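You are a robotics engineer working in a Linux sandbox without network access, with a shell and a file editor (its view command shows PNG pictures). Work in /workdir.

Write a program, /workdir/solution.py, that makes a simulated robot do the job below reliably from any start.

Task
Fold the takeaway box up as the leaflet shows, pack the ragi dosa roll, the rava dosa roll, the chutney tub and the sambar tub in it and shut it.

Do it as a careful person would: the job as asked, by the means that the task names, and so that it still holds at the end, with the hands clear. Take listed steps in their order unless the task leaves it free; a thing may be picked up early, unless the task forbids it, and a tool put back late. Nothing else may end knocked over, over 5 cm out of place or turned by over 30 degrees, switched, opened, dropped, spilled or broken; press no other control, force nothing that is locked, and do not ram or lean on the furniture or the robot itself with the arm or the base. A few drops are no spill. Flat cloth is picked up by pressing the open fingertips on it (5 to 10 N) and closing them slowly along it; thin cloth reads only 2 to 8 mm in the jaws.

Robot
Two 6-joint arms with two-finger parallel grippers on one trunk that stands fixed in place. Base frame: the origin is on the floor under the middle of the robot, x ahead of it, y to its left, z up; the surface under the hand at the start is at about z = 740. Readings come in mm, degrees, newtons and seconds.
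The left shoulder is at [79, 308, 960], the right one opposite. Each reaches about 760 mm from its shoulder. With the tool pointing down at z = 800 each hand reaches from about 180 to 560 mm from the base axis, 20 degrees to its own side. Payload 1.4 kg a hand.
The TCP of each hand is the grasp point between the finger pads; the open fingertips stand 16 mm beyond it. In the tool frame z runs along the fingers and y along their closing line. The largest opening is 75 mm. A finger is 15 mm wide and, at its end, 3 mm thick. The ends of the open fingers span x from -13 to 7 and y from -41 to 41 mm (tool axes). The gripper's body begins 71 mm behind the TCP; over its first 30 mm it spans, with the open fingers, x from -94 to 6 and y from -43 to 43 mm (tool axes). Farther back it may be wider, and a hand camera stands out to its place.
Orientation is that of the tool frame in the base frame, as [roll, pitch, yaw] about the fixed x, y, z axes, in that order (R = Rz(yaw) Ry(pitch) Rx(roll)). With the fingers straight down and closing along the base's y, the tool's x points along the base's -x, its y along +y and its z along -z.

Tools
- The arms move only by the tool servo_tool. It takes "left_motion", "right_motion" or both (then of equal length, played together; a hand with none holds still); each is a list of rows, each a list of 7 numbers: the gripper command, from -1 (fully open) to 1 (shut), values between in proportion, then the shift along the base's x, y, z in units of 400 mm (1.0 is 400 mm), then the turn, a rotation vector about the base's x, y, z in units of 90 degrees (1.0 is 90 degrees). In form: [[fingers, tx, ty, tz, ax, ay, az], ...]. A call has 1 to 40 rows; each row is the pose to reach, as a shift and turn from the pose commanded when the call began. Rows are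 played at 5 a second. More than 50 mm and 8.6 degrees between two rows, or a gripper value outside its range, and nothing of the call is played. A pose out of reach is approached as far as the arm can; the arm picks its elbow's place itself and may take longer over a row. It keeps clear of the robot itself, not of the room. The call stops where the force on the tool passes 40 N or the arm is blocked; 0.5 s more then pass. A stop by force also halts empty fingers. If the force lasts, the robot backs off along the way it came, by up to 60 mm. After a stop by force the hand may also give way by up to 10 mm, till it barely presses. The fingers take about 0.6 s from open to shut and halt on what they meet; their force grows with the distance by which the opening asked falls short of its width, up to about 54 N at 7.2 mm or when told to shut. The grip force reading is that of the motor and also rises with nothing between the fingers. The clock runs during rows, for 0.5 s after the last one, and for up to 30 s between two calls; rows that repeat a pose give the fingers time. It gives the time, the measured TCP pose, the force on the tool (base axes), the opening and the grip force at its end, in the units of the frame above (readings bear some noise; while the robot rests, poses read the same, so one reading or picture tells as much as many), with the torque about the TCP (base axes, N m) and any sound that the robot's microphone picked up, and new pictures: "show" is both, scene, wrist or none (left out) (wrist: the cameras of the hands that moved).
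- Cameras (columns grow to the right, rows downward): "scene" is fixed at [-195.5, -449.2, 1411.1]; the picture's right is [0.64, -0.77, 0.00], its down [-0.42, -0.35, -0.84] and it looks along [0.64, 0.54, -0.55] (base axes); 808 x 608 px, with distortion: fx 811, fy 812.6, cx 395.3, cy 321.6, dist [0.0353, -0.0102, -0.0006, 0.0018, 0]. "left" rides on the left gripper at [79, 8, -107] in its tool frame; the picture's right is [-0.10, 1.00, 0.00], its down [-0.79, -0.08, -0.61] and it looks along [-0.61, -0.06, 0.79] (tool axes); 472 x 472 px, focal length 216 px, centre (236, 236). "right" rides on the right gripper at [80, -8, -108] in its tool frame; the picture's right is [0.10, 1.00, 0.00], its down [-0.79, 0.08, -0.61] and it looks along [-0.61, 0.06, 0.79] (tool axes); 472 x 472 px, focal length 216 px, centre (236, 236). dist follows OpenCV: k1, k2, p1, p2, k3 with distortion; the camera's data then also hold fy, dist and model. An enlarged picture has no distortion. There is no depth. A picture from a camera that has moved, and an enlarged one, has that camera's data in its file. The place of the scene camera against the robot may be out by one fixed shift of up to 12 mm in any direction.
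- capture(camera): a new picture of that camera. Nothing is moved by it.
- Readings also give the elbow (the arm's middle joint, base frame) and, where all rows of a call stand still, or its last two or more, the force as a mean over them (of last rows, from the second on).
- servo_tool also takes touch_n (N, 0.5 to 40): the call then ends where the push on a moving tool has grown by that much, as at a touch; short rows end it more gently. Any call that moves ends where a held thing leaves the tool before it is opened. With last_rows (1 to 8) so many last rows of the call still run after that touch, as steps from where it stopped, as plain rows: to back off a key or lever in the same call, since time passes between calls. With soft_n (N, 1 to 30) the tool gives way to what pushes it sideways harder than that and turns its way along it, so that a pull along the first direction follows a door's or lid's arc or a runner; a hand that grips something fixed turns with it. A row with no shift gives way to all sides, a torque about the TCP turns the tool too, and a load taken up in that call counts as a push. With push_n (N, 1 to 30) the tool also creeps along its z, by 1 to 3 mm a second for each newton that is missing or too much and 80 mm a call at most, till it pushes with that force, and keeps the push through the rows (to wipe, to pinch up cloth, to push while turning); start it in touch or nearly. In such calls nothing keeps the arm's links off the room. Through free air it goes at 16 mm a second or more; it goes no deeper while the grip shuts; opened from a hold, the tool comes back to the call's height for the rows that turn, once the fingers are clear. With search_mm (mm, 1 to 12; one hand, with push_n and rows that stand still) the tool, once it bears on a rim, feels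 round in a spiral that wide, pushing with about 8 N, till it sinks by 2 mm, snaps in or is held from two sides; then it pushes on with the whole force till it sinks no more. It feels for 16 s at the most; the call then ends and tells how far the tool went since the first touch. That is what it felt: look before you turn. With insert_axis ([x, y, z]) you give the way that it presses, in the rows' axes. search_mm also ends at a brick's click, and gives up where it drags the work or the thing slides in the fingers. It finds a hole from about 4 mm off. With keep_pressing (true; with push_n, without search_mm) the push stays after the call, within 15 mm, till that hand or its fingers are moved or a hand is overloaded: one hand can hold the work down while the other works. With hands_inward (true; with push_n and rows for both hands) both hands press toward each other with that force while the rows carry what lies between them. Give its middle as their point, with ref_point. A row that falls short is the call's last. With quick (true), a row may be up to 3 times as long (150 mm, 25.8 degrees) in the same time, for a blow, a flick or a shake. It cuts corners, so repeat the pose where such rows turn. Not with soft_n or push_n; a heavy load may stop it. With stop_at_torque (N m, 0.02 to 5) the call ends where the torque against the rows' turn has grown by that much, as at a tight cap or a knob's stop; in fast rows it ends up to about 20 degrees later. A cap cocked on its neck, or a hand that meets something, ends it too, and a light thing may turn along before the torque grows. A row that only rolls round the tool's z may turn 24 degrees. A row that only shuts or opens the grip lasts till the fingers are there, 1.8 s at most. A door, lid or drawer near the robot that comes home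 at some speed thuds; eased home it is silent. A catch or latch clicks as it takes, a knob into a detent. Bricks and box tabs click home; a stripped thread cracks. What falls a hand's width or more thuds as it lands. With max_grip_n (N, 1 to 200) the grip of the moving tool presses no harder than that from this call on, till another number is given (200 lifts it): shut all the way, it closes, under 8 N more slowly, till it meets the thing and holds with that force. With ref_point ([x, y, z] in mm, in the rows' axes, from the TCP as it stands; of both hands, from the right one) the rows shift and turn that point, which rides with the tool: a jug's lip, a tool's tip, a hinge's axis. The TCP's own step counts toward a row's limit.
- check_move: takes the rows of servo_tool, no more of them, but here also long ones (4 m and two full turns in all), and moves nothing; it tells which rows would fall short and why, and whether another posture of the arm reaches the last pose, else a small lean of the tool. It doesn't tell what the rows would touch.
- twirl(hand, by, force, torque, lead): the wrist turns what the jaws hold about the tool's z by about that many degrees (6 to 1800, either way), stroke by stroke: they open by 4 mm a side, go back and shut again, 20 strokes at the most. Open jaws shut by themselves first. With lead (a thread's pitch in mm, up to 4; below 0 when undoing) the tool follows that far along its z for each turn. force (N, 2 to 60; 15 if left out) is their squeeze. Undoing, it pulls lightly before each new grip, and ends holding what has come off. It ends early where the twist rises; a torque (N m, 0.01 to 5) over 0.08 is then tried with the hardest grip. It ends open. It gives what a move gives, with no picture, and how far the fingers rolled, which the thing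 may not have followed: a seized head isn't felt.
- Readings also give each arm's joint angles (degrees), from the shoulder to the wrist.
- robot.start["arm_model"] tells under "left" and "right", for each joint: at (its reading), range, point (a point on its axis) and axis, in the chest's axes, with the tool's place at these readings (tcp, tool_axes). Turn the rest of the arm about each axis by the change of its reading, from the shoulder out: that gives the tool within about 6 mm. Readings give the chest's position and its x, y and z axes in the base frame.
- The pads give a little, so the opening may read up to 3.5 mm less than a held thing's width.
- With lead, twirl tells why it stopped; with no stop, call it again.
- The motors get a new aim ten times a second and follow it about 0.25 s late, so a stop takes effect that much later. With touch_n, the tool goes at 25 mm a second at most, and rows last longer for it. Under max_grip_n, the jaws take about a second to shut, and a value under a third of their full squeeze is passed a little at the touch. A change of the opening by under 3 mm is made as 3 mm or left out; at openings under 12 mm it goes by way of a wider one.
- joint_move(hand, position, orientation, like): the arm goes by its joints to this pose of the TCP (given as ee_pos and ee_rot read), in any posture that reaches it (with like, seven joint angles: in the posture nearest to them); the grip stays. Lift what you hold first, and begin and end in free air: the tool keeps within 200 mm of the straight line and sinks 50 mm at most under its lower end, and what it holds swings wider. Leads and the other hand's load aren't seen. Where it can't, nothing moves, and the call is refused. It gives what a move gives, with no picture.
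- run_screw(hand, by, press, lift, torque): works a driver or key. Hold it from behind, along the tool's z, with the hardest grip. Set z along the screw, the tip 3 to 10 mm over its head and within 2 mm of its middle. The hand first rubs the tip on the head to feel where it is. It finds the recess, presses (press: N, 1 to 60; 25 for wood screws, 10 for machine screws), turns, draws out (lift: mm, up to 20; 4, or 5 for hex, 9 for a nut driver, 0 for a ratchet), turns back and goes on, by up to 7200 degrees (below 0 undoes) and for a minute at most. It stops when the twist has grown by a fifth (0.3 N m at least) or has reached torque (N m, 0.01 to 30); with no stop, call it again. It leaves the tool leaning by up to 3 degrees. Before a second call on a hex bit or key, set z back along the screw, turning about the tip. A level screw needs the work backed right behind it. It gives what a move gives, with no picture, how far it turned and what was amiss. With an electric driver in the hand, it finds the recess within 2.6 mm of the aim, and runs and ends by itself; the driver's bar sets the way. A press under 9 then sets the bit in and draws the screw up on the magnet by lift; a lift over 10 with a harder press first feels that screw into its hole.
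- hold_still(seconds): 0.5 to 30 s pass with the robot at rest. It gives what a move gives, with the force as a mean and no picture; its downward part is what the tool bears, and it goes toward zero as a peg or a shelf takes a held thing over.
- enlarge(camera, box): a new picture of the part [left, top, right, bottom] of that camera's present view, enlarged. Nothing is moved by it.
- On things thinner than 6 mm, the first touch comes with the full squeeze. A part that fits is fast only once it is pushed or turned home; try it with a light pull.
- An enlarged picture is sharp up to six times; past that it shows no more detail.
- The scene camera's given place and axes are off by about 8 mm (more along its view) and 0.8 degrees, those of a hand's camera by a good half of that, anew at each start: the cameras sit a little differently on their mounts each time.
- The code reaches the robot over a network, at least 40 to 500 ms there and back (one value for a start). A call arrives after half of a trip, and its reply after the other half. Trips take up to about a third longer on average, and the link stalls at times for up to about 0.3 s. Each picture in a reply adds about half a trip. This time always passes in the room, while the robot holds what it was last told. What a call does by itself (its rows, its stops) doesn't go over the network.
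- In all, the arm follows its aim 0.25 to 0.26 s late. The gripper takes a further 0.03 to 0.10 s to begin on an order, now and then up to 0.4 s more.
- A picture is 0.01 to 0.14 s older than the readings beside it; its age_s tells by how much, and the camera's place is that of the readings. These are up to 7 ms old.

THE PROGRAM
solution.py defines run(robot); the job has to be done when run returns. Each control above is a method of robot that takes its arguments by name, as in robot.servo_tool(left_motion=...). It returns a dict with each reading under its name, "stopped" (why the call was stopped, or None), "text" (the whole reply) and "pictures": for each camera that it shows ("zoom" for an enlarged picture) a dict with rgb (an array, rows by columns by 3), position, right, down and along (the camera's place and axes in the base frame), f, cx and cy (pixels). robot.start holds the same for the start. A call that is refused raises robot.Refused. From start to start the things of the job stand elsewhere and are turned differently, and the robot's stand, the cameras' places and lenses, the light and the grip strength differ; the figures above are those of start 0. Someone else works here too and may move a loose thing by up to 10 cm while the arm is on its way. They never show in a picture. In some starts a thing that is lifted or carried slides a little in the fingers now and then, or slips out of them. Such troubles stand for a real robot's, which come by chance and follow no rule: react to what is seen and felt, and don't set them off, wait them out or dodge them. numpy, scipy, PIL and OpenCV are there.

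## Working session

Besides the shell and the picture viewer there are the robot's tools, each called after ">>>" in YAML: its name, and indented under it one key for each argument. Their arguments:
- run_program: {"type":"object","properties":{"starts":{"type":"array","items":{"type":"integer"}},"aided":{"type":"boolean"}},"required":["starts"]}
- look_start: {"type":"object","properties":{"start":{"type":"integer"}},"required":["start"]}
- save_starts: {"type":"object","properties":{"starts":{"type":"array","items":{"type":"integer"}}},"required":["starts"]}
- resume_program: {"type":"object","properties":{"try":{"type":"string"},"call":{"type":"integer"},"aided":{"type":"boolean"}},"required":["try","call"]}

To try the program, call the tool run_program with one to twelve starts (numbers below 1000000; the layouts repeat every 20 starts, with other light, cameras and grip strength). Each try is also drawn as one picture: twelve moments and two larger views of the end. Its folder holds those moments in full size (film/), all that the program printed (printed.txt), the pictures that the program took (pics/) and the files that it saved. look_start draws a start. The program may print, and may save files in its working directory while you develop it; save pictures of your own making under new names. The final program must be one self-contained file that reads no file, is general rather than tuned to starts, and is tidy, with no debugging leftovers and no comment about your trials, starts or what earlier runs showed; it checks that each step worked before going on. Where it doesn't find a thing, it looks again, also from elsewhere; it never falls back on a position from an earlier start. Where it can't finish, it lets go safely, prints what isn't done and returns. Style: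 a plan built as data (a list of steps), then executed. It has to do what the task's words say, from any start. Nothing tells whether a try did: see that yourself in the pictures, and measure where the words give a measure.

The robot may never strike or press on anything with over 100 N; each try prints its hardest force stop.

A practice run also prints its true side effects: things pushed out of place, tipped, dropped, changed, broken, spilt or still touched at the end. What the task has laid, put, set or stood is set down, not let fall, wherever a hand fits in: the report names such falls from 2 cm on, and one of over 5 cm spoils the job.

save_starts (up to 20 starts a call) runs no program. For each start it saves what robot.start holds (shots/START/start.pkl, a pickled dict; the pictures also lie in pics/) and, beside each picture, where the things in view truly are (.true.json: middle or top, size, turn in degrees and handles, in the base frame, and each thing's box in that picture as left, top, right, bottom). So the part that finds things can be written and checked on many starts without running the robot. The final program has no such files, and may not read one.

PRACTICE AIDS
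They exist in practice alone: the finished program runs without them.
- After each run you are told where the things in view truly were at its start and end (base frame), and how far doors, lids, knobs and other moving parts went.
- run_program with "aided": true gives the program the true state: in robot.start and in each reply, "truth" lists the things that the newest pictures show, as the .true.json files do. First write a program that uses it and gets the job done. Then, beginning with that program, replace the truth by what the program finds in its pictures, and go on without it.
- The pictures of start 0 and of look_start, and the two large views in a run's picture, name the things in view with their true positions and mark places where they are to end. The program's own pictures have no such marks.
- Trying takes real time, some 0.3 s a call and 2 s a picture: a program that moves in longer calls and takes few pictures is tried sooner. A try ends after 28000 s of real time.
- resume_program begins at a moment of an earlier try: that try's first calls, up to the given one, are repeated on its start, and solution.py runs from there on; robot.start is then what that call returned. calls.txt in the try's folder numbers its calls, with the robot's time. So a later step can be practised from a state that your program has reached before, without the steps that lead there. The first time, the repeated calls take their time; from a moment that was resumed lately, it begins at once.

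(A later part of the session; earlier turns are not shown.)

```bash
cd /workdir; cat s/d_eyes.py
```

```text
# ------------------------------------------------------------------ seeing

TABLE = 740.0
CAMERA = np.array([79.5, 0, -123.5])  # from the fingertips, in the tool's axes
FINGERTIPS = np.array([[5.5, -39, -2.5], [5.5, 39, -2.5]])  # where that camera sees the open fingers end
HAND_ERROR = np.array([0.7, 0.7, 0.7, 3, 3, 3])  # turn and shift that the joints' zeros leave unexplained
CARD_COLOUR = np.array([0.145, 0.255, np.log(180)])
ZERO_ERROR = np.radians([0.7, 0.8, 1, 2.5, 2.5, 4])
COLOURS = {"table": (0.6, 0.1, 0.25, 0.22), "green": (-0.5, 0.8, 0.35, 0.5), "orange": (0.56, 0.95, 0.22, 0.58),
           "golden": (0.31, 0.62, 0.17, 0.22), "brown": (0.235, 0.235, 0.065, 0.09), "steel": (0.05, 0.11, 0.09, 0.1)}


def ramp(value, low, high):
    return np.clip((value - low) / (high - low), 0, 1)


def edge_table():
    """Points along the panels' edges, and the half planes that bound each panel."""
    points, fences = [], np.zeros((len(NAMES), 6, 3))
    for index, (parent, crease, away, outline) in enumerate(PANELS.values()):
        outline = np.array(outline, float)
        for k, (a, b) in enumerate(zip(outline, np.roll(outline, -1, axis=0))):
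            out = unit((b - a)[::-1] * [1, -1])
            out *= np.sign(out @ (a - outline.mean(axis=0)))
            fences[index, k] = *out, out @ a
            if parent is None or abs((a - crease) @ away) + abs((b - crease) @ away) > 1:
                count = int(norm(b - a) / 8)
                points += [(index, *(a + (b - a) * (i + 0.5) / count), *unit(b - a)) for i in range(count)]
    points = np.array(points)
    return points[:, 0].astype(int), points[:, 1:3], points[:, 3:], fences


EDGE_PANEL, EDGE_POINT, EDGE_WAY, FENCES = edge_table()
CORNERS = np.array([(outline + outline[-1:] * 2)[:6] for _, _, _, outline in PANELS.values()])
HANGS_ON = np.eye(len(NAMES), dtype=bool)
for child, parent in enumerate(PARENTS):
    HANGS_ON[child] |= HANGS_ON[parent]


def sample(image, pixels):
    pixels = np.asarray(pixels, np.float32) - 0.5
    return cv2.remap(image, pixels.reshape(len(pixels), -1, 2), None, cv2.INTER_LINEAR).reshape(pixels.shape[:-1])


def colours(picture):
    """For each pixel, as logarithms: red over green, green over blue, and brightness."""
    rgb = picture["rgb"].astype(np.float32)
    if picture.get("dist") is not None:
        lens = np.array([[picture["f"], 0, picture["cx"]], [0, picture.get("fy", picture["f"]), picture["cy"]], [0, 0, 1]])
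        rgb = cv2.undistort(rgb, lens, np.array(picture["dist"], float))
    light = np.log(cv2.GaussianBlur(rgb, (0, 0), 0.8) + 4)
    return np.dstack([light[..., :2] - light[..., 1:], light.max(axis=-1)])


def tint_of(pictures):
    """A camera's colour cast: first guessed from the grey gripper, then told by the card."""
    pixels = np.array([colours(picture) for picture in pictures])
    card = np.median(pixels[:, 330:460, 190:290], axis=(0, 1, 2)) + CARD_COLOUR
    pixels = pixels[:, :240:2, ::2]
    for _ in range(4):
        near = pixels[(norm((pixels - card)[..., :2]) < 0.08) & (pixels[..., 2] > np.log(100))]
        card = np.median(near, axis=0) if len(near) > 500 else np.r_[card[:2], CARD_COLOUR[2]]
    return card - CARD_COLOUR


class View:
    """A picture from a hand's camera, sorted by colour, with the place from which it was taken."""

    def __init__(self, picture, hand, q, other_arm, tint, mount):
        self.f, self.centre = picture["f"], np.array([picture["cx"], picture["cy"]], float)
        tip, R = forward(hand, q, true=False)[:2]
        self.hand, self.q, self.mount, self.error = hand, q, mount, np.zeros(6)
        self.offset, self.facing = (picture["position"] - tip) @ R, [picture[k] for k in ("right", "down", "along")] @ R
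        self.shift(0)

        red, yellow, bright = np.moveaxis(colours(picture) - tint, -1, 0).astype(np.float32, order="C")
        shade = ramp(bright, np.log(150), np.log(100))
        self.red, self.yellow = red, yellow
        self.card = ramp(yellow - 0.09 * shade, 0.15, 0.22) * ramp(red - 0.3 * yellow, 0.42, 0.2) * ramp(red, -0.08, 0.06)
        boxed = cv2.morphologyEx(self.card + self.like("green") + self.like("orange"), cv2.MORPH_CLOSE, np.ones((27, 27)))
        self.verdict = self.card - (1 - self.card) * np.maximum(boxed < 0.5, self.like("table"))
        self.slopes = [cv2.Sobel(bright, -1, dx, 1 - dx) / 8 for dx in (1, 0)]

        self.dark = (np.hypot(red, yellow - 0.03) < 0.19) & (bright < np.log(105))
        self.hidden = cv2.morphologyEx(self.dark.astype(np.uint8), cv2.MORPH_OPEN, np.ones((3, 3)))
        self.hide(other_arm, RADII + 6)

    def hide(self, centres, radii):
        """Leave out what these balls cover."""
        for pixel, depth, radius in zip(*self.project(centres), np.resize(radii, len(centres))):
            if depth > radius:
                cv2.circle(self.hidden, pixel.astype(int).tolist(), int(radius * self.f / depth), 1, -1)
        self.clear = 1 - cv2.dilate(self.hidden, np.ones((7, 7))).astype(np.float32)
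        self.votes = cv2.resize(self.verdict * (1 - self.hidden), None, fx=0.25, fy=0.25, interpolation=cv2.INTER_AREA)

    def shift(self, change):
        """Correct the hand's pose: a turn about its fingertips (degrees) and a shift."""
        self.error = self.error + change
        tip, R, self.joint_points, self.joint_axes = forward(self.hand, self.q)
        self.tip, self.R = tip + self.error[3:], Rotation.from_rotvec(self.error[:3], degrees=True).as_matrix() @ R
        self.eye, self.axes = self.tip + self.R @ (self.offset + self.mount), self.facing @ self.R.T

    def like(self, colour):
        red, yellow, red_spread, yellow_spread = COLOURS[colour]
        return ramp(np.hypot((self.red - red) / red_spread, (self.yellow - yellow) / yellow_spread), 1.3, 0.7)

    def project(self, points):
        seen = (points - self.eye) @ self.axes.T
        return self.centre + self.f * seen[..., :2] / np.maximum(seen[..., 2:], 1), seen[..., 2]

    def rays(self, pixels):
        return (pixels - self.centre) / self.f @ self.axes[:2] + self.axes[2]

    def mount_error(self):
        """How far the camera sits from its given place, told by where the open fingertips show."""
        lines, sums = [], []
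        for fingertip in self.tip + FINGERTIPS @ self.R.T:
            left, top = self.project(fingertip)[0].astype(int) - 26
            rows, columns = np.nonzero(self.hidden[top:top + 52, left:left + 52])
            if not len(rows) or rows.min() < 2:
                return np.full(3, np.nan)
            top += rows.min() - 2
            rows, columns = np.nonzero(self.dark[top:top + 20, left:left + 52])
            end = [left + columns[rows <= rows.min() + 1].mean() + 0.5, top + rows.min()]
            ray = unit(self.rays(np.array(end)))
            lines.append(np.eye(3) - np.outer(ray, ray))
            sums.append(lines[-1] @ (fingertip - self.eye))
        return self.mount + np.linalg.solve(sum(lines), sum(sums)) @ self.R

    def cast(self, shifts, axes, pixels):
        """Which panel each pixel shows (-1 for none), and at what depth."""
        eye = np.einsum("pk,pkj->pj", self.eye - shifts, axes)[:, None]
        rays = self.rays(pixels) @ axes
        depth = -eye[..., 2] / (rays[..., 2] + 1e-9)
        flat = eye[..., :2] + times(depth, rays[..., :2])
        inside = (flat @ np.swapaxes(FENCES[..., :2], 1, 2) <= FENCES[:, None, :, 2] + 1).all(axis=-1)
        depth = np.where(inside & (depth > 0), depth, 1e6)
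        return np.where(depth.min(axis=0) < 1e6, depth.argmin(axis=0), -1), depth.min(axis=0)

    def edges(self, shifts, axes):
        """The box's edges that should show: panel, point, pixel, direction across, and whether it is an outline."""
        points = shifts[EDGE_PANEL] + np.einsum("nij,nj->ni", axes[EDGE_PANEL, :, :2], EDGE_POINT)
        pixels, depth = self.project(points)
        keep = (depth > 30) & (np.abs(pixels - self.centre) < self.centre - 4).all(axis=1)
        keep &= sample(self.clear, pixels) > 0.5
        panel, points, pixels, depth = EDGE_PANEL[keep], points[keep], pixels[keep], depth[keep]
        ways = np.einsum("nij,nj->ni", axes[panel, :, :2], EDGE_WAY[keep])
        across = unit((self.project(points + ways)[0] - pixels + 1e-9)[:, ::-1] * [1, -1])
        shown, reach = self.cast(shifts, axes, np.concatenate([pixels, pixels + 3 * across, pixels - 3 * across]))
        _, ahead, behind = shown.reshape(3, -1)
        outline = (ahead < 0) != (behind < 0)
        tilt = np.abs(dot(axes[ahead, :, 2], axes[behind, :, 2]))
        step = np.maximum(*(np.abs(dot(points - shifts[beside], axes[beside, :, 2])) for beside in (ahead, behind)))
        keep = (reach[:len(depth)] > depth - 4) & (outline | (tilt < cos(30)) | (step > 5))
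        across *= np.where(behind < 0, -1, 1)[:, None]
        faces = axes[panel, :, 2] * CARD / 2
        points = points + times(outline * np.sign(dot(self.project(points + faces)[0] - pixels, across)), faces)
        return panel[keep], points[keep], self.project(points[keep])[0], across[keep], outline[keep]

    def contrast(self, pixels, across, outline, reach):
        """How much each edge shows at each whole offset within reach."""
        if not len(pixels):
            return np.zeros((0, 2 * reach + 1))
        line = pixels[:, None] + np.arange(-reach - 3, reach + 4)[:, None] * across[:, None]
        slope = np.abs(sum(sample(image, line) * across[:, k:k + 1] for k, image in enumerate(self.slopes)))
        crease = np.tanh(cv2.filter2D(slope, -1, np.array([[1, 2, 3, 2, 1]]) / 9) / 0.05)
        card = sample(self.card, line)
        rim = cv2.filter2D(card, -1, np.array([[1, 2, 3, 0, -3, -2, -1]]) / 6)
        inner = crease * cv2.filter2D(card, -1, np.ones((1, 7)) / 7)
        return (np.where(outline[:, None], rim, inner) * sample(self.clear, line))[:, 3:-3]

    def support(self, shifts, axes):
        """How well each of the box's edges shows just where it should, and which of them are outlines."""
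        _, _, pixels, across, outline = self.edges(shifts, axes)
        return (self.contrast(pixels, across, outline, 2) * [0.8, 1, 1, 1, 0.8]).max(axis=1), outline

    def cover(self, shifts, axes):
        """The votes within the box's silhouette: 1 for card, -1 for something else, 0 where the robot is."""
        mask = np.zeros(self.votes.shape, np.uint8)
        pixels, depth = self.project(shifts[:, None] + CORNERS @ np.swapaxes(axes[..., :2], 1, 2))
        for outline in (pixels.clip(-8000, 8000) * 4 - 8).astype(np.int32)[depth.min(axis=1) > 5]:
            cv2.fillConvexPoly(mask, outline, 1, shift=4)
        return self.votes[mask > 0]


def refine(box, views, reaches, slack, drift=40.0, learn=False):
    """Move the box, its creases and the cameras till the model's edges lie on those in the pictures.

    slack: how far each crease may be off; drift: how far the box may be; learn: find the joints' zeros too.
    """
    start = np.r_[box.origin[:2], box.yaw, [box.angles[name] for name in NAMES]]
    spreads = np.r_[drift, drift, drift / 2.5, [slack.get(name, 0.7) for name in NAMES],
                    np.tile(ZERO_ERROR, 2), np.tile(HAND_ERROR, len(views))]
    now, zeros = start.copy(), len(start)
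    for reach in reaches:
        shifts, axes = box.frames()
        hinges, lines = shifts + np.einsum("pij,pj->pi", axes, CREASES), np.einsum("pij,pj->pi", axes, CREASE_LINES)
        lines[0] = 0
        normal = np.diag(spreads ** -2)
        pull = -np.concatenate([now - start, *ZEROS.values()] + [view.error for view in views]) / spreads ** 2
        for k, view in enumerate(views):
            panel, points, pixels, across, outline = view.edges(shifts, axes)
            contrast = view.contrast(pixels, across, outline, reach)
            offsets = np.arange(-reach, reach + 1)
            peak = np.argmax(contrast * (1 - 0.5 * np.abs(offsets) / reach), axis=1)
            near = np.maximum(contrast - 0.5 * contrast.max(axis=1, initial=0)[:, None], 0)
            near *= np.abs(offsets - offsets[peak, None]) <= 2
            miss = near @ offsets / (near.sum(axis=1) + 1e-6)
            weight = ramp(contrast[np.arange(len(peak)), peak], 0.25, 0.7) * np.where(outline, 1, 0.4 * (reach < 9))
            weight /= (1 + (3 * miss / reach) ** 2) * (2 + reach / 3) ** 2
            sideways = across @ view.axes[:2] - times(dot(across, pixels - view.centre) / view.f, view.axes[2])
            gain = times(view.f / view.project(points)[1], sideways)

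            def swing(pivots, directions):
                return dot(np.cross(points[:, None] - pivots, gain[:, None]), directions)

            J = np.zeros((len(panel), len(spreads)))
            J[:, :3] = np.c_[gain[:, :2], np.radians(swing(box.origin, UP))]
            J[:, 3:zeros] = np.radians(swing(hinges, lines)) * HANGS_ON[panel]
            J[:, zeros + 6 * HANDS.index(view.hand):][:, :6] = -swing(view.joint_points, view.joint_axes) * learn
            J[:, zeros + 12 + 6 * k:][:, :6] = -np.c_[np.radians(swing(view.tip, np.eye(3))), gain]
            normal += J.T @ times(weight, J)
            pull += J.T @ (weight * miss)
        change = np.linalg.solve(normal, pull)
        now += change[:zeros]
        parts = change[zeros:].reshape(-1, 6)
        for hand, part in zip(HANDS, parts):
            ZEROS[hand] += part * learn
        for view, part in zip(views, parts[2:]):
            view.shift(part)
        box = Box(*now[:3], box.origin[2], dict(zip(NAMES, now[3:])))
    return box


def calibrate(box, views):
    """Fit the box and the joints' zeros, afresh, to pictures from many postures."""
    for zeros in ZEROS.values():
        zeros[:] = 0
    for view in views:
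        view.shift(-view.error)
    return refine(box, views, (24, 16, 16, 12, 12, 8, 8, 5, 4, 3, 3), {}, learn=True)


def overlap(box, views):
    return sum(view.cover(*box.frames()).sum() for view in views)


def likeness(box, views):
    return overlap(box, views) + sum(3 * np.sum(view.support(*box.frames())[0] - 0.35) for view in views)


def fits(box, view):
    """How well a picture bears the box out, from 0 to 1; a picture that shows none of it says nothing against it."""
    votes, (support, outline) = view.cover(*box.frames()), view.support(*box.frames())
    return min((votes.sum() + 40) / (np.abs(votes).sum() + 40), (support[outline].sum() + 8) / (outline.sum() + 8))


def slide(box, views):
    """Shift and turn the box, in ever smaller steps, till it covers the most card."""
    for step in np.repeat((48, 24, 12, 6), 3):
        moves = np.array(list(itertools.product((0, -step, step), repeat=3))) * [1, 1, 0.25]
        box = max((box.moved(*box.place + move) for move in moves), key=lambda box: overlap(box, views))
    return box


FRONT_CREASES = {"front wall": range(0, 91, 10), "wall top": (0, 30, 55, 75, 90), "inner wall": (0, 30, 50, 70, 90)}
BACK_CREASES = {"back wall": range(0, 91, 6), "lid": range(-10, 96, 5)}
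LID_CREASES = [{"back wall": range(30, 93, 5), "lid": range(20, 97, 4)}] + [
    {name: range(10, 111, 5)} for name in ("left lid wing", "right lid wing", "lid flap")]
ALL_CREASES = [BACK_CREASES, FRONT_CREASES] + [
    {name: range(-80, 161, 5)} for name in NAMES[1:] if name not in {**BACK_CREASES, **FRONT_CREASES}]


def scan(box, views, loose):
    """Try the loose creases at all their angles. loose: groups of {crease: angles} that are tried together."""
    for group in loose:
        options = [box] + [box.folded(dict(zip(group, angles))) for angles in itertools.product(*group.values())]
        options[1:] = sorted(options[1:], key=lambda box: -overlap(box, views))[:60]
        box = options[np.argmax([likeness(option, views) + 6 * (option is box) for option in options])]
    return box


def find_again(guesses, views, loose):
    """The box as the pictures show it, from guesses of its place and its creases, the likeliest first."""
    slack = {**dict.fromkeys(NAMES, 2.0), **{name: 10.0 for group in loose for name in group}}
    found = []
    for guess, sliding in [(guesses[0], False)] + [(guess, True) for guess in guesses]:
        for view in views:
            view.shift(-view.error)
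        box = scan(slide(guess, views) if sliding else guess, views, loose)
        box = scan(refine(slide(box, views) if sliding else box, views, (14, 10, 7, 5), slack), views, loose)
        box = refine(box, views, (8, 5, 4, 3), slack)
        found.append((likeness(box, views), box))
        if all(fits(box, view) > 0.8 for view in views):
            break
    return refine(max(found, key=lambda pair: pair[0])[1], views, (4, 3, 3), slack)


# The table as seen from above.
GRAIN = 4.0
GRID = np.stack(np.meshgrid(np.arange(60, 960, GRAIN), np.arange(-760, 760, GRAIN), indexing="ij"), axis=-1)


def from_above(views, layer, height):
    """A colour layer of the pictures, laid on a level plane; near pictures count most."""
    points, total, weight = np.dstack([GRID, np.full(GRID.shape[:2], height)]), 0, 1e-3
    for view in views:
        pixels, depth = view.project(points)
        share = sample(view.clear, pixels) * (depth > 0) * (300 / norm(points - view.eye)) ** 4
        total, weight = total + share * sample(layer(view).astype(np.float32), pixels), weight + share
    return (total / weight).astype(np.float32)


def stencil(reach, shape):
    """A function of a thing's own (u, v), drawn at the grid's grain."""
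    line = GRAIN * np.arange(-(reach // GRAIN), reach // GRAIN + 1)
    return shape(*np.meshgrid(line, line, indexing="ij")).astype(np.float32)


def match(pairs, yaws):
    """The (x, y, yaw) at which stencils lie best on their maps, and how well."""
    best = (-np.inf, None)
    for yaw in yaws:
        score = 0
        for layer, shape in pairs:
            spin = cv2.getRotationMatrix2D((len(shape) // 2,) * 2, float(yaw), 1)
            score = score + cv2.filter2D(layer, -1, cv2.warpAffine(shape, spin, shape.shape), borderType=cv2.BORDER_CONSTANT)
        if score.max() > best[0]:
            row, column = np.unravel_index(np.argmax(score), score.shape)
            near = np.s_[max(row - 2, 0):row + 3, max(column - 2, 0):column + 3]
            peak = np.maximum(score[near] - score.max() + 0.1 * abs(score.max()), 1e-9)
            best = (score.max(), np.r_[np.tensordot(peak, GRID[near]) / peak.sum(), yaw])
    return best[1], best[0]


def inside_less_round(inside, round_):
    return inside / inside.sum() - round_ / round_.sum()


def blank_shape(u, v):
    beyond = np.stack([u, v], axis=-1) @ FENCES[:, None, :, :2].swapaxes(2, 3) - FENCES[:, None, None, :, 2]
    beyond = beyond.max(axis=-1).min(axis=0)
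    return inside_less_round(beyond < 3, (beyond >= 3) & (beyond < 30))


def lid_shape(u, v):
    return inside_less_round(np.abs(np.hypot(u, v) - 21) < 6, np.abs(np.hypot(u, v) - 36) < 5)


def band_shape(u, v):
    return inside_less_round((np.abs(u) < 15) & (np.abs(v) < 15), np.abs(np.hypot(u, v) - 30) < 6)


def roll_shape(u, v):
    beyond = np.maximum(np.abs(u) - 16, np.abs(v) - 70)
    return inside_less_round((beyond < -1) & (np.abs(v) > 22), np.abs(beyond - 8) < 5)


def platter_shape(u, v):
    beyond = np.maximum(np.abs(u) - 62, np.abs(v) - 92)
    return inside_less_round(beyond < 0, np.abs(beyond - 12) < 9)


ROLL, TUB, PLATTER = (32, 140, 25), (56, 56, 28), (125, 185, 8)
# name: size, height at which it shows, and the colours that it shows, each with its weight and shape
LOOKS = {
    "ragi dosa roll": (ROLL, 21, [("green", 0.3, band_shape), ("brown", 0.7, roll_shape)]),
    "rava dosa roll": (ROLL, 21, [("green", 0.3, band_shape), ("golden", 0.7, roll_shape)]),
    "chutney tub": (TUB, 28, [("green", 1, lid_shape)]),
    "sambar tub": (TUB, 28, [("orange", 1, lid_shape)]),
    "platter": (PLATTER, 6, [("table", -0.7, platter_shape), ("steel", 0.6, platter_shape)]),
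}


class Thing:
    """A roll, a tub or the platter: where it lies; a roll's length is square to its yaw."""

    def __init__(self, name, x, y, yaw, bottom):
        self.size, self.yaw, self.foot = np.array(LOOKS[name][0], float), yaw, np.array([x, y, bottom])
        local = np.array(list(itertools.product(*(np.linspace(-s / 2, s / 2, int(s / 12) + 2) for s in self.size))))
        if "tub" in name:
            local[:, :2] *= np.minimum(1, self.size[0] / 2 / (norm(local[:, :2]) + 1e-6))[:, None]
        self.points = self.foot + UP * self.size[2] / 2 + local @ turn(UP, yaw).T


def spot(name, views):
    """Where the pictures show a thing, as (x, y, yaw), and how surely."""
    size, height, marks = LOOKS[name]
    pairs = [(weight * from_above(views, lambda view: view.like(colour), TABLE + height), stencil(size[1] * 0.6 + 25, shape))
             for colour, weight, shape in marks]
    pose, score = match(pairs, [0] if size is TUB else range(0, 180, 8))
    return match(pairs, pose[2] + np.arange(-6, 6.1, 1.5)) if size is not TUB else (pose, score)


def read_table(views, taken):
    """The x of the table's near edge, and points on whatever stands up behind the things that are known."""
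    table = from_above(views, lambda view: view.like("table"), TABLE) > 0.4
    table = cv2.morphologyEx(table.astype(np.uint8), cv2.MORPH_OPEN, np.ones((3, 3)))
    labels, stats = cv2.connectedComponentsWithStats(table)[1:3]
    table = table * (stats[labels, cv2.CC_STAT_AREA] > 1500)
    top = cv2.fillConvexPoly(np.zeros_like(table), cv2.convexHull(cv2.findNonZero(table)), 1)
    edge = GRID[np.argmax(top.sum(axis=1) > 0.6 * top.sum(axis=1).max()), 0, 0]
    strange = cv2.erode(top, np.ones((9, 9))) & (1 - table) & (GRID[..., 0] > edge + 250)
    strange = cv2.morphologyEx(strange & (cKDTree(taken[:, :2]).query(GRID)[0] > 14), cv2.MORPH_OPEN, np.ones((9, 9)))
    columns = np.nonzero(strange.any(axis=0))[0][::3]
    foot = np.c_[GRID[np.argmax(strange[:, columns], axis=0), columns], np.full(len(columns), TABLE)]
    return edge, np.vstack([foot + rise * np.array([0.3, 0, 1]) for rise in range(0, 300, 15)])
```

```bash
cd /workdir; cat s/e_cell.py
```

```text
# ------------------------------------------------------------ the workplace

GOOD = 14.0  # margin with which a planned move counts as safe
STAND = 165.0  # the robot's stand reaches out this far over the table
UNSEEN = 530.0  # the hands go no farther out before the table has been seen
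SURE = 0.6  # how well a picture has to bear the box out


def fan(leans, azimuths=range(0, 360, 30), cameras=range(0, 360, 30)):
    """Tool axes that point down, or lean from that, in every direction."""
    ways = [(0, 0)] * (0 in leans) + [(lean, a) for lean in leans if lean for a in azimuths]
    lean, azimuth, camera = np.array([(*way, c) for way in ways for c in cameras], float).T
    return aim(mix(-UP, heading(azimuth), lean), heading(camera)), lean


class Cell:
    """The robot, and what it knows of the table before it."""

    def __init__(self, robot):
        self.robot, self.arms = robot, Arms(robot)
        self.box, self.level, self.table_edge = None, TABLE, 0.0
        self.things, self.packed = {}, {}  # those on the table, and the (u, v, turn) of those in the box
        self.fixtures = np.array(list(itertools.product([UNSEEN], range(-700, 701, 20), TABLE + np.arange(0, 360, 20))))
        self.mirrored = False  # whether the blank lay with its front wall to the right
        self.cameras = {}  # each hand's tint and mount
        self.lost = None  # where a thing was last had, if it is neither on the table nor in the box now

    def contents(self, box=None):
        box = box or self.box
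        return {name: Thing(name, *box.at(u, v)[:2], box.yaw + yaw, TABLE + CARD) for name, (u, v, yaw) in self.packed.items()}

    def clutter(self, *without):
        """Points on all that is neither the box nor in it."""
        return np.vstack([self.fixtures] + [thing.points for name, thing in self.things.items() if name not in without])

    def tree(self, box=None, without=()):
        box_points = [] if box is None else [box.points(without)]
        return cKDTree(np.vstack([self.clutter()] + box_points))

    def travel(self, hand, tip, R, width):
        self.arms.travel(hand, tip, R, width, self.tree(self.box), self.level)

    def park(self, *hands):
        for hand in hands or HANDS:
            if norm(self.arms.sent(hand)[0] - PARKED[hand][0]) > 5:
                self.travel(hand, *PARKED[hand], self.arms.jaws[hand])

    def vantage(self, hand, points, wanted, distances=(300, 360, 420), camera=180):
        """Bring a hand's camera to where it sees these points along a wanted direction; False if it can't."""
        R = np.tile(fan((0, 10, 20, 30, 40, 50), range(0, 360, 20))[0], (len(distances), 1, 1))
        distance = np.repeat(distances, len(R) // len(distances))
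        sight = mix(R[..., 2], -R[..., 0], 11)
        eyes = (points.min(axis=0) + points.max(axis=0)) / 2 - times(distance, sight)
        tips = eyes - R @ CAMERA
        balls, margin = body(hand, tips, R, OPEN)
        tree = cKDTree(np.vstack([self.tree(self.box).data, points]))
        room = np.minimum(arm_gap(balls, self.arms.balls(OTHER[hand])), clearance(balls, tree) - 15)
        margin = np.minimum(np.minimum(margin, room), tips[:, 2] - self.level - 60)
        x, y, z = np.moveaxis((points[::len(points) // 80 + 1] - eyes[:, None]) @ R, -1, 0)
        shown = ((x < 0.14 * z) & (x > -0.55 * z) & (np.abs(y) < 0.8 * z - 0.6 * x)).mean(axis=1)
        score = 80 * shown - 40 * norm(sight - wanted) + 4 * R[..., 0] @ heading(camera) - 0.08 * distance
        best = np.argmax(score + 10 * np.minimum(margin, 15))
        if margin[best] > 5:
            self.arms.travel(hand, tips[best], R[best], OPEN, tree, self.level)
        return margin[best] > 5

    def picture(self, hand):
        picture = self.robot.capture(camera=hand)["pictures"][hand]
        return picture, hand, self.arms.joints(hand), self.arms.balls(OTHER[hand])

    def look(self, hand):
        return View(*self.picture(hand), *self.cameras[hand])

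    def sweep(self, offset=0):
        """Pictures of the whole table."""
        pictures = []
        for hand, s in zip(HANDS, (1, -1)):
            self.park(OTHER[hand])
            for x, y in ((560, 430 + offset), (290, 430 + offset), (290, 110 + offset), (560, 110 + offset)):
                row = np.linspace([x, s * y - 300, TABLE], [x, s * y + 300, TABLE], 21)
                if self.vantage(hand, row, unit(row[10] - [230, s * (0.8 * y + 30), 1120]), (340 + 0.2 * x,)):
                    pictures.append(self.picture(hand))
        self.park()
        return pictures

    def explore(self, offset):
        """Find the blank, the things and the leaflet, and learn from the blank how cameras and joints are off."""
        self.box, pictures, views = None, self.sweep(offset), []
        for hand in HANDS:
            tint = tint_of([picture for picture, by, _, _ in pictures if by == hand])
            own = [picture for picture in pictures if picture[1] == hand]
            mounts = np.array([View(*picture, tint, np.zeros(3)).mount_error() for picture in own])
            self.cameras[hand] = tint, np.ma.median(np.ma.masked_invalid(mounts), axis=0).filled(0)
            views += [View(*picture, *self.cameras[hand]) for picture in own]
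        card = [(from_above(views, lambda view: view.card - 0.5, TABLE), stencil(420, blank_shape))]
        guess, found = match(card, range(0, 360, 5))[0], []
        for place in (guess, match(card, guess[2] + np.arange(150, 211, 5))[0]):
            box = calibrate(Box(*place, TABLE), views)
            found.append((likeness(box, views), box))
        self.box = calibrate(max(found, key=lambda pair: pair[0])[1], views)
        self.take_stock(views)
        for hand, s in zip(HANDS, (1, -1)):
            for azimuth, camera in ((-90, 90), (-20, 270)):
                if self.vantage(hand, self.box.points(), mix(-UP, heading(s * azimuth), 35), (280, 320), s * camera):
                    views.append(self.look(hand))
            self.park(hand)
        self.box = calibrate(self.box, views)
        if min(fits(self.box, view) for view in views) < SURE:
            raise Trouble("the pictures do not agree on where the blank lies")
        self.take_stock(views)

    def take_stock(self, views):
        missing = [name for name in LOOKS if not self.spot(name, views)]
        known = np.vstack([self.box.points()] + [thing.points for thing in self.things.values()])
        self.table_edge, self.fixtures = read_table(views, known)
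        if missing:
            raise Trouble(f"the {missing[0]} is not to be seen")

    def spot(self, name, views, least=0.35):
        """Note where the pictures show a thing, on the table or in the box; False if they don't."""
        place, score = spot(name, views)
        note("spot", name[:4], place, round(float(score), 2), quiet=True)
        others = [thing for other, thing in {**self.things, **self.contents()}.items() if other not in (name, "platter")]
        if score < least or name != "platter" and any(norm(place[:2] - thing.foot[:2]) < 27 for thing in others):
            return False
        box, platter = self.box, self.things.get("platter")
        u, v, _ = (np.r_[place[:2], TABLE] - box.origin) @ np.column_stack([box.U, box.V, UP])
        self.things.pop(name, None), self.packed.pop(name, None)
        if abs(u) < SIDE_U and abs(v) < END_V and box.angles["inner wall"] > 60:
            self.packed[name] = u, v, place[2] - box.yaw
        else:
            on_platter = name != "platter" and platter and norm(place[:2] - platter.foot[:2]) < 70
            self.things[name] = Thing(name, *place, TABLE + (4 if on_platter else 0))
        return True

    def seek(self, name, near):
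        """Look for a thing from above: near these points first, then all over the table."""
        for point in near:
            points = point + 110 * heading(np.arange(0, 360, 30))
            for hand in sorted(HANDS, key=lambda hand: norm(point - SHOULDER[hand])):
                found = self.vantage(hand, points, -UP, (290, 340)) and self.spot(name, [self.look(hand)])
                self.park(hand)
                if found:
                    return
        if not self.spot(name, [View(*picture, *self.cameras[picture[1]]) for picture in self.sweep()]):
            raise Trouble(f"the {name} is not to be seen")

    def survey(self, loose=(), former=None):
        """Look the box over from both sides, and from farther off if it is not as expected.

        former: the box before the last piece of work, which may have come to nothing.
        """
        guesses, views = [self.box] + ([former.moved(*self.box.place)] if former else []), []
        for distances, lean in (((300, 360, 420), 30), ((440,), 12), ((400,), 45)):
            for hand in HANDS:
                toward = unit((self.box.origin - SHOULDER[hand]) * [0.4, 1, 0])
                if self.vantage(hand, np.vstack([box.points() for box in guesses]), mix(-UP, toward, lean), distances):
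                    views.append(self.look(hand))
                self.park(hand)
            self.box = find_again(guesses, views, loose)
            note_box("survey", self, views)
            support = [fits(self.box, view) for view in views] or [0]
            if min(support) > 0.75:
                break
            locked = min(guesses[0].angles[name] for name in FRONT_CREASES) > 75
            guesses, loose = guesses + [self.box], [*loose, *(LID_CREASES if locked else ALL_CREASES)]
        if np.mean(support) < SURE + 0.05:
            self.box = guesses[0]
            raise Trouble("the box cannot be made out")
        for name in PLACES:
            if self.box.angles["back wall"] > 25 and self.box.angles["lid"] < 50:
                self.spot(name, views, 0.52)

    def confirm(self, hand, *loose, held=None, sure=SURE):
        """See from where a hand stands now just how the box lies to it."""
        view = self.look(hand)
        others = [thing.points for thing in self.contents().values() if self.box.angles["lid"] < 50]
        view.hide(np.vstack(others + [view.eye if held is None else held]), 10)
        box = refine(self.box, [view], (12, 9, 7, 5, 4, 3), dict.fromkeys(loose, 4.0), drift=10)
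        note_box("confirm", self, [view], box)
        if fits(box, view) < sure or norm(box.origin - self.box.origin) > 30:
            raise Trouble("the box is not where it was")
        self.box, self.arms.bias[hand] = box, view.error[3:]

    def retreat(self):
        """Let go, take both hands away from whatever they are at, and park them."""
        arms, tree = self.arms, self.tree(self.box)
        for hand in sorted(HANDS, key=lambda hand: -arms.pose(hand)[0][2]):
            tip, R = arms.pose(hand)
            width = min(arms.width(hand) + 26 * (arms.width(hand) > arms.jaws[hand] + 0.8), OPEN)
            ways = unit([-R[:, 2], UP - R[:, 2], UP, *(UP + heading(a) for a in range(0, 360, 45))])
            balls, margin = body(hand, tip + times([[25], [50], [75]], ways), R * np.ones((3, len(ways), 1, 1)), width)
            room = np.minimum(clearance(balls, tree), arm_gap(balls, arms.balls(OTHER[hand]))).clip(max=25).mean(axis=0)
            if clearance(body(hand, tip, R, width)[0], tree) > 40 and tip[2] > self.level + 60:
                continue
            for way in ways[np.argsort(-room - 3 * np.minimum(margin.min(axis=0), 0) + np.arange(len(ways)).clip(max=3) * 2)][:4]:
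                with contextlib.suppress(Trouble):
                    arms.go(hand, (arms.pose(hand)[0], R, width), step=15, rest=3, max_grip_n=200)
                    arms.go(hand, (tip + 75 * way,), step=15)
                    break
        for hand in HANDS * 2:
            with contextlib.suppress(Trouble):
                self.park(hand)

    def free(self, box, poses):
        """Room round the box at each of these (x, y, yaw), and whether the table bears it there."""
        local = (box.points()[::5] - box.origin) @ np.column_stack([box.U, box.V, UP])
        x, y, yaw = np.asarray(poses, float).T
        tree, room = self.tree(), np.full(len(x), 30.0)
        for u, v, z in local:
            points = np.c_[x + u * cos(yaw) - v * sin(yaw), y + u * sin(yaw) + v * cos(yaw), np.full(len(x), self.level + z)]
            room = np.minimum.reduce([room, tree.query(points, distance_upper_bound=30)[0], points[:, 0] - STAND + 60 * (z < 15)])
        borne = x - SIDE_U * np.abs(cos(yaw)) - END_V * np.abs(sin(yaw)) - self.table_edge + 30
        return np.minimum(room, borne)


def judge(hand, tips, R, widths, forces, tree):
    """Balls that a hand sweeps in a piece of work, as it is and as it is commanded, and its least margin."""
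    balls, margin = body(hand, tips, R, widths)
    aimed, aimed_margin = body(hand, *pushing(hand, tips, R, forces), widths)
    least = min(margin.min(), aimed_margin.min() + 8, clearance(balls, tree).min() * 2)
    return np.concatenate([balls, aimed]), least


class Hold:
    """One hand's shut fingers pressing the box to the table, or standing as a stop for it, while the other works."""
    AXES, LEANS = fan((0, 15, 28, 40))

    def __init__(self, cell, box, hand, spots, work, weight, later=(), push=0 * UP, facing=0 * UP):
        """facing: for a stop, the way from it to the box."""
        self.cell, self.hand, self.weight, self.box, self.aside = cell, hand, weight, box, -16 * facing
        tips = np.repeat(box.at(*np.transpose(spots), CARD * (1 - norm(facing))), len(self.AXES), axis=0)
        R = np.tile(self.AXES, (len(spots), 1, 1))
        tips += times(overhang(R), UP) - times(overhang(R, facing), facing)
        cost = np.tile(self.LEANS, len(spots)) * 0.3 + np.repeat(np.arange(len(spots)), len(self.AXES))
        balls, margin = body(hand, tips, R, 0)
        self.margin = -100.0
        keep = margin > 0
        if not keep.any():
            return
        tips, R, cost, balls, margin = tips[keep], R[keep], cost[keep], balls[keep], margin[keep]
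        aimed_tips, aimed_R = pushing(hand, tips, R, -weight * UP - push)
        aimed, aimed_margin = body(hand, aimed_tips, aimed_R, 0)
        tree = cKDTree(np.vstack([cell.clutter()] + [state.points(without=("base",)) for state in (box, *later)]))
        for lift in (45, 90):
            margin = np.minimum(margin, body(hand, tips + self.aside + UP * lift, R, 0)[1] + 10)
        margin = np.minimum(margin + 10, aimed_margin + 15)
        for sweep in (balls, aimed):
            margin[margin > 0] = np.minimum(margin[margin > 0], arm_gap(sweep[margin > 0], work) + 10)
        for lift in (0, 30, 60, 90):
            margin[margin > 0] = np.minimum(margin[margin > 0], 2 * clearance(balls[margin > 0] + self.aside + UP * lift, tree, True))
        best = np.argmax(np.minimum(margin, 26) - cost - 0.12 * norm(aimed_tips - tips) - 100 * (margin <= 0))
        self.margin, self.tip, self.R = margin[best], tips[best], R[best]

    def against(self, push):
        """The row that holds the box against the other hand's push."""
        return pushing(self.hand, self.tip, self.R, -self.weight * UP - 0.6 * push * [1, 1, 0])

    def down(self, sure=SURE):
        cell, hand = self.cell, self.hand
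        cell.travel(hand, self.tip + self.aside + UP * 90, self.R, 0)
        cell.confirm(hand, sure=sure)
        shift, spin = self.box.change_to(cell.box)
        tip = spin @ self.tip + shift
        cell.arms.go(hand, (tip + self.aside + UP * 40,), (tip + self.aside + UP * 8,), (tip + UP * 8,), step=16)
        cell.arms.go(hand, pushing(hand, tip - UP * 2, self.R, -7 * UP), step=5, rest=1)
        self.tip = cell.arms.pose(hand)[0]
        cell.arms.go(hand, self.against(0 * UP), step=8)

    def off(self):
        self.cell.park(OTHER[self.hand])
        tip = self.cell.arms.pose(self.hand)[0]
        self.cell.arms.go(self.hand, (tip, self.R), (tip + UP * 8,), (tip + self.aside + UP * 10,), (tip + self.aside + UP * 90,), step=16)


class Lane:
    """The upright plane across a crease, in which a hand pushes a panel over: x runs inward, z up."""

    def __init__(self, cell, hand, crease, inward, camera):
        self.cell, self.hand, self.crease, self.inward = cell, hand, crease, inward
        self.camera, self.hold = camera, None

    def point(self, x, z):
        return self.crease + times(x, self.inward) + times(z, UP)

    def pose(self, x, z, lean, width, finger=-1):
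        """The hand's pose with its outer (-1) or inner (1) finger at a point."""
        R = aim(mix(-UP, self.inward, lean), self.camera * np.cross(self.inward, UP))
        return self.point(x, z) - times(finger * width / 2, mix(self.inward, UP, lean)), R

    def judge(self, rows, tree):
        """Rate rows of (x, z, lean, opening, push inward, push up)."""
        x, z, lean, width, push, lift = np.array(rows, float).T
        return judge(self.hand, *self.pose(x, z, lean, width), width, times(push, self.inward) + times(lift, UP), tree)

    def finger(self, finger=-1):
        tip, R = self.cell.arms.pose(self.hand)
        return tip + finger * R[:, 1] * np.sign(R[:, 1] @ self.inward) * self.cell.arms.width(self.hand) / 2

    def where(self, finger=-1):
        offset = self.finger(finger) - self.crease
        return np.array([offset @ self.inward, offset[2]])

    def felt(self, finger=-1):
        force = self.cell.arms.force(self.hand, self.finger(finger))
        return np.array([force @ self.inward, force[2]])

    def stroke(self, rows, finger=-1, step=9, rest=0, **options):
        """Go through rows of (x, z, lean, opening, push inward, push up) in one go."""
        forces = [self.inward * row[4] + UP * row[5] for row in rows]
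        paths = {self.hand: [(*pushing(self.hand, *self.pose(*row[:4], finger), force, self.point(*row[:2])), row[3])
                             for row, force in zip(rows, forces)]}
        if self.hold:
            paths[self.hold.hand] = [self.hold.against(force) for force in forces]
        self.cell.arms.move(paths, step, rest, **options)
        trace(self, finger)

    def put(self, x, z, lean, width, force=(0, 0), **options):
        self.stroke([(x, z, lean, width, *force)], **options)

    def track(self, x, z, lean, width, least, most, finger=-1, rest=0):
        """Go to a point, making up for the force met so far, within bounds."""
        self.put(x, z, lean, width, np.clip(self.felt(finger), least, most), finger=finger, rest=rest)

    def feel_table(self, x, lean, width):
        """Lower the outer finger to the table, and count heights from there."""
        below = overhang(self.pose(x, 0, lean, width)[1]) * (width == 0)
        self.put(x, below + 18, lean, width, step=20)
        for z in below + np.array([4, 0, -4, -8, -12]):
            self.put(x, z, lean, width, rest=1)
            if self.where()[1] > z + 2.5:
                break
        self.crease = self.crease + UP * (self.where()[1] - below)


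class WallGrip:
    """A hand gripping a standing wall, to shift or tilt the box by it."""

    def __init__(self, cell, box, hands, walls, motion, work=None):
        """motion: the turns and shifts, as (R, t), that the box is to go through."""
        self.cell, self.margin, best = cell, -100.0, -1e9
        turns, shifts = map(np.array, zip(*motion))
        for wall, along in walls:
            _, crease, away, _ = PANELS[wall]
            flat = np.add(crease, np.multiply(away, 28)) + along * np.abs(away[::-1])
            tip = box.on(wall, flat) if wall != "front wall" else box.at(along, -EAR_V, 27)
            line = box.U * away[1] - box.V * away[0]
            tree = cell.tree(box, without=(wall, "wall top", "inner wall") if wall == "front wall" else (wall,))
            for hand, camera, lean in itertools.product(hands, (1, -1), (0, 15, -15, 30, -30)):
                R = aim(mix(-UP, line, lean), camera * line)
                before, margin = body(hand, tip - np.outer((0, 30, 65), R[:, 2]), R * np.ones((3, 1, 1)), 44)
                balls, on_way = body(hand, turns @ tip + shifts, turns @ R, 10)
                after = body(hand, turns[-1] @ (tip - 60 * R[:, 2]) + shifts[-1], turns[-1] @ R, 30)[1]
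                margin = min(margin.min(), on_way.min(), after)
                if margin < 0:
                    continue
                others = body(OTHER[hand], *PARKED[OTHER[hand]], OPEN)[0] if work is None else work
                margin = min(margin + 5, arm_gap(balls, others).min() + 10, 2 * clearance(before, tree).min() + 10)
                score = min(margin, 30) - 0.25 * abs(lean) - 0.02 * abs(along)
                if score > best:
                    best, self.margin, self.hand, self.tip, self.R, self.box = score, margin, hand, tip, R, box
                    self.thickness = 9 if wall == "front wall" else CARD

    def take(self):
        cell, hand = self.cell, self.hand
        cell.travel(hand, self.tip - 65 * self.R[:, 2], self.R, 44)
        cell.confirm(hand)
        shift, spin = self.box.change_to(cell.box)
        self.tip, self.R = spin @ self.tip + shift, spin @ self.R
        cell.arms.go(hand, (self.tip - 50 * self.R[:, 2], self.R), (self.tip,), step=25)
        cell.arms.go(hand, (None, None, 0), rest=3)
        if not 0.8 < cell.arms.width(hand) < self.thickness + 4:
            raise Trouble("the wall is not in the jaws")

    def let_go(self):
        tip, R = self.cell.arms.sent(self.hand)
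        self.cell.arms.go(self.hand, (tip, R, 32), rest=2)
        self.cell.arms.go(self.hand, (tip - 65 * R[:, 2],), step=25)
```

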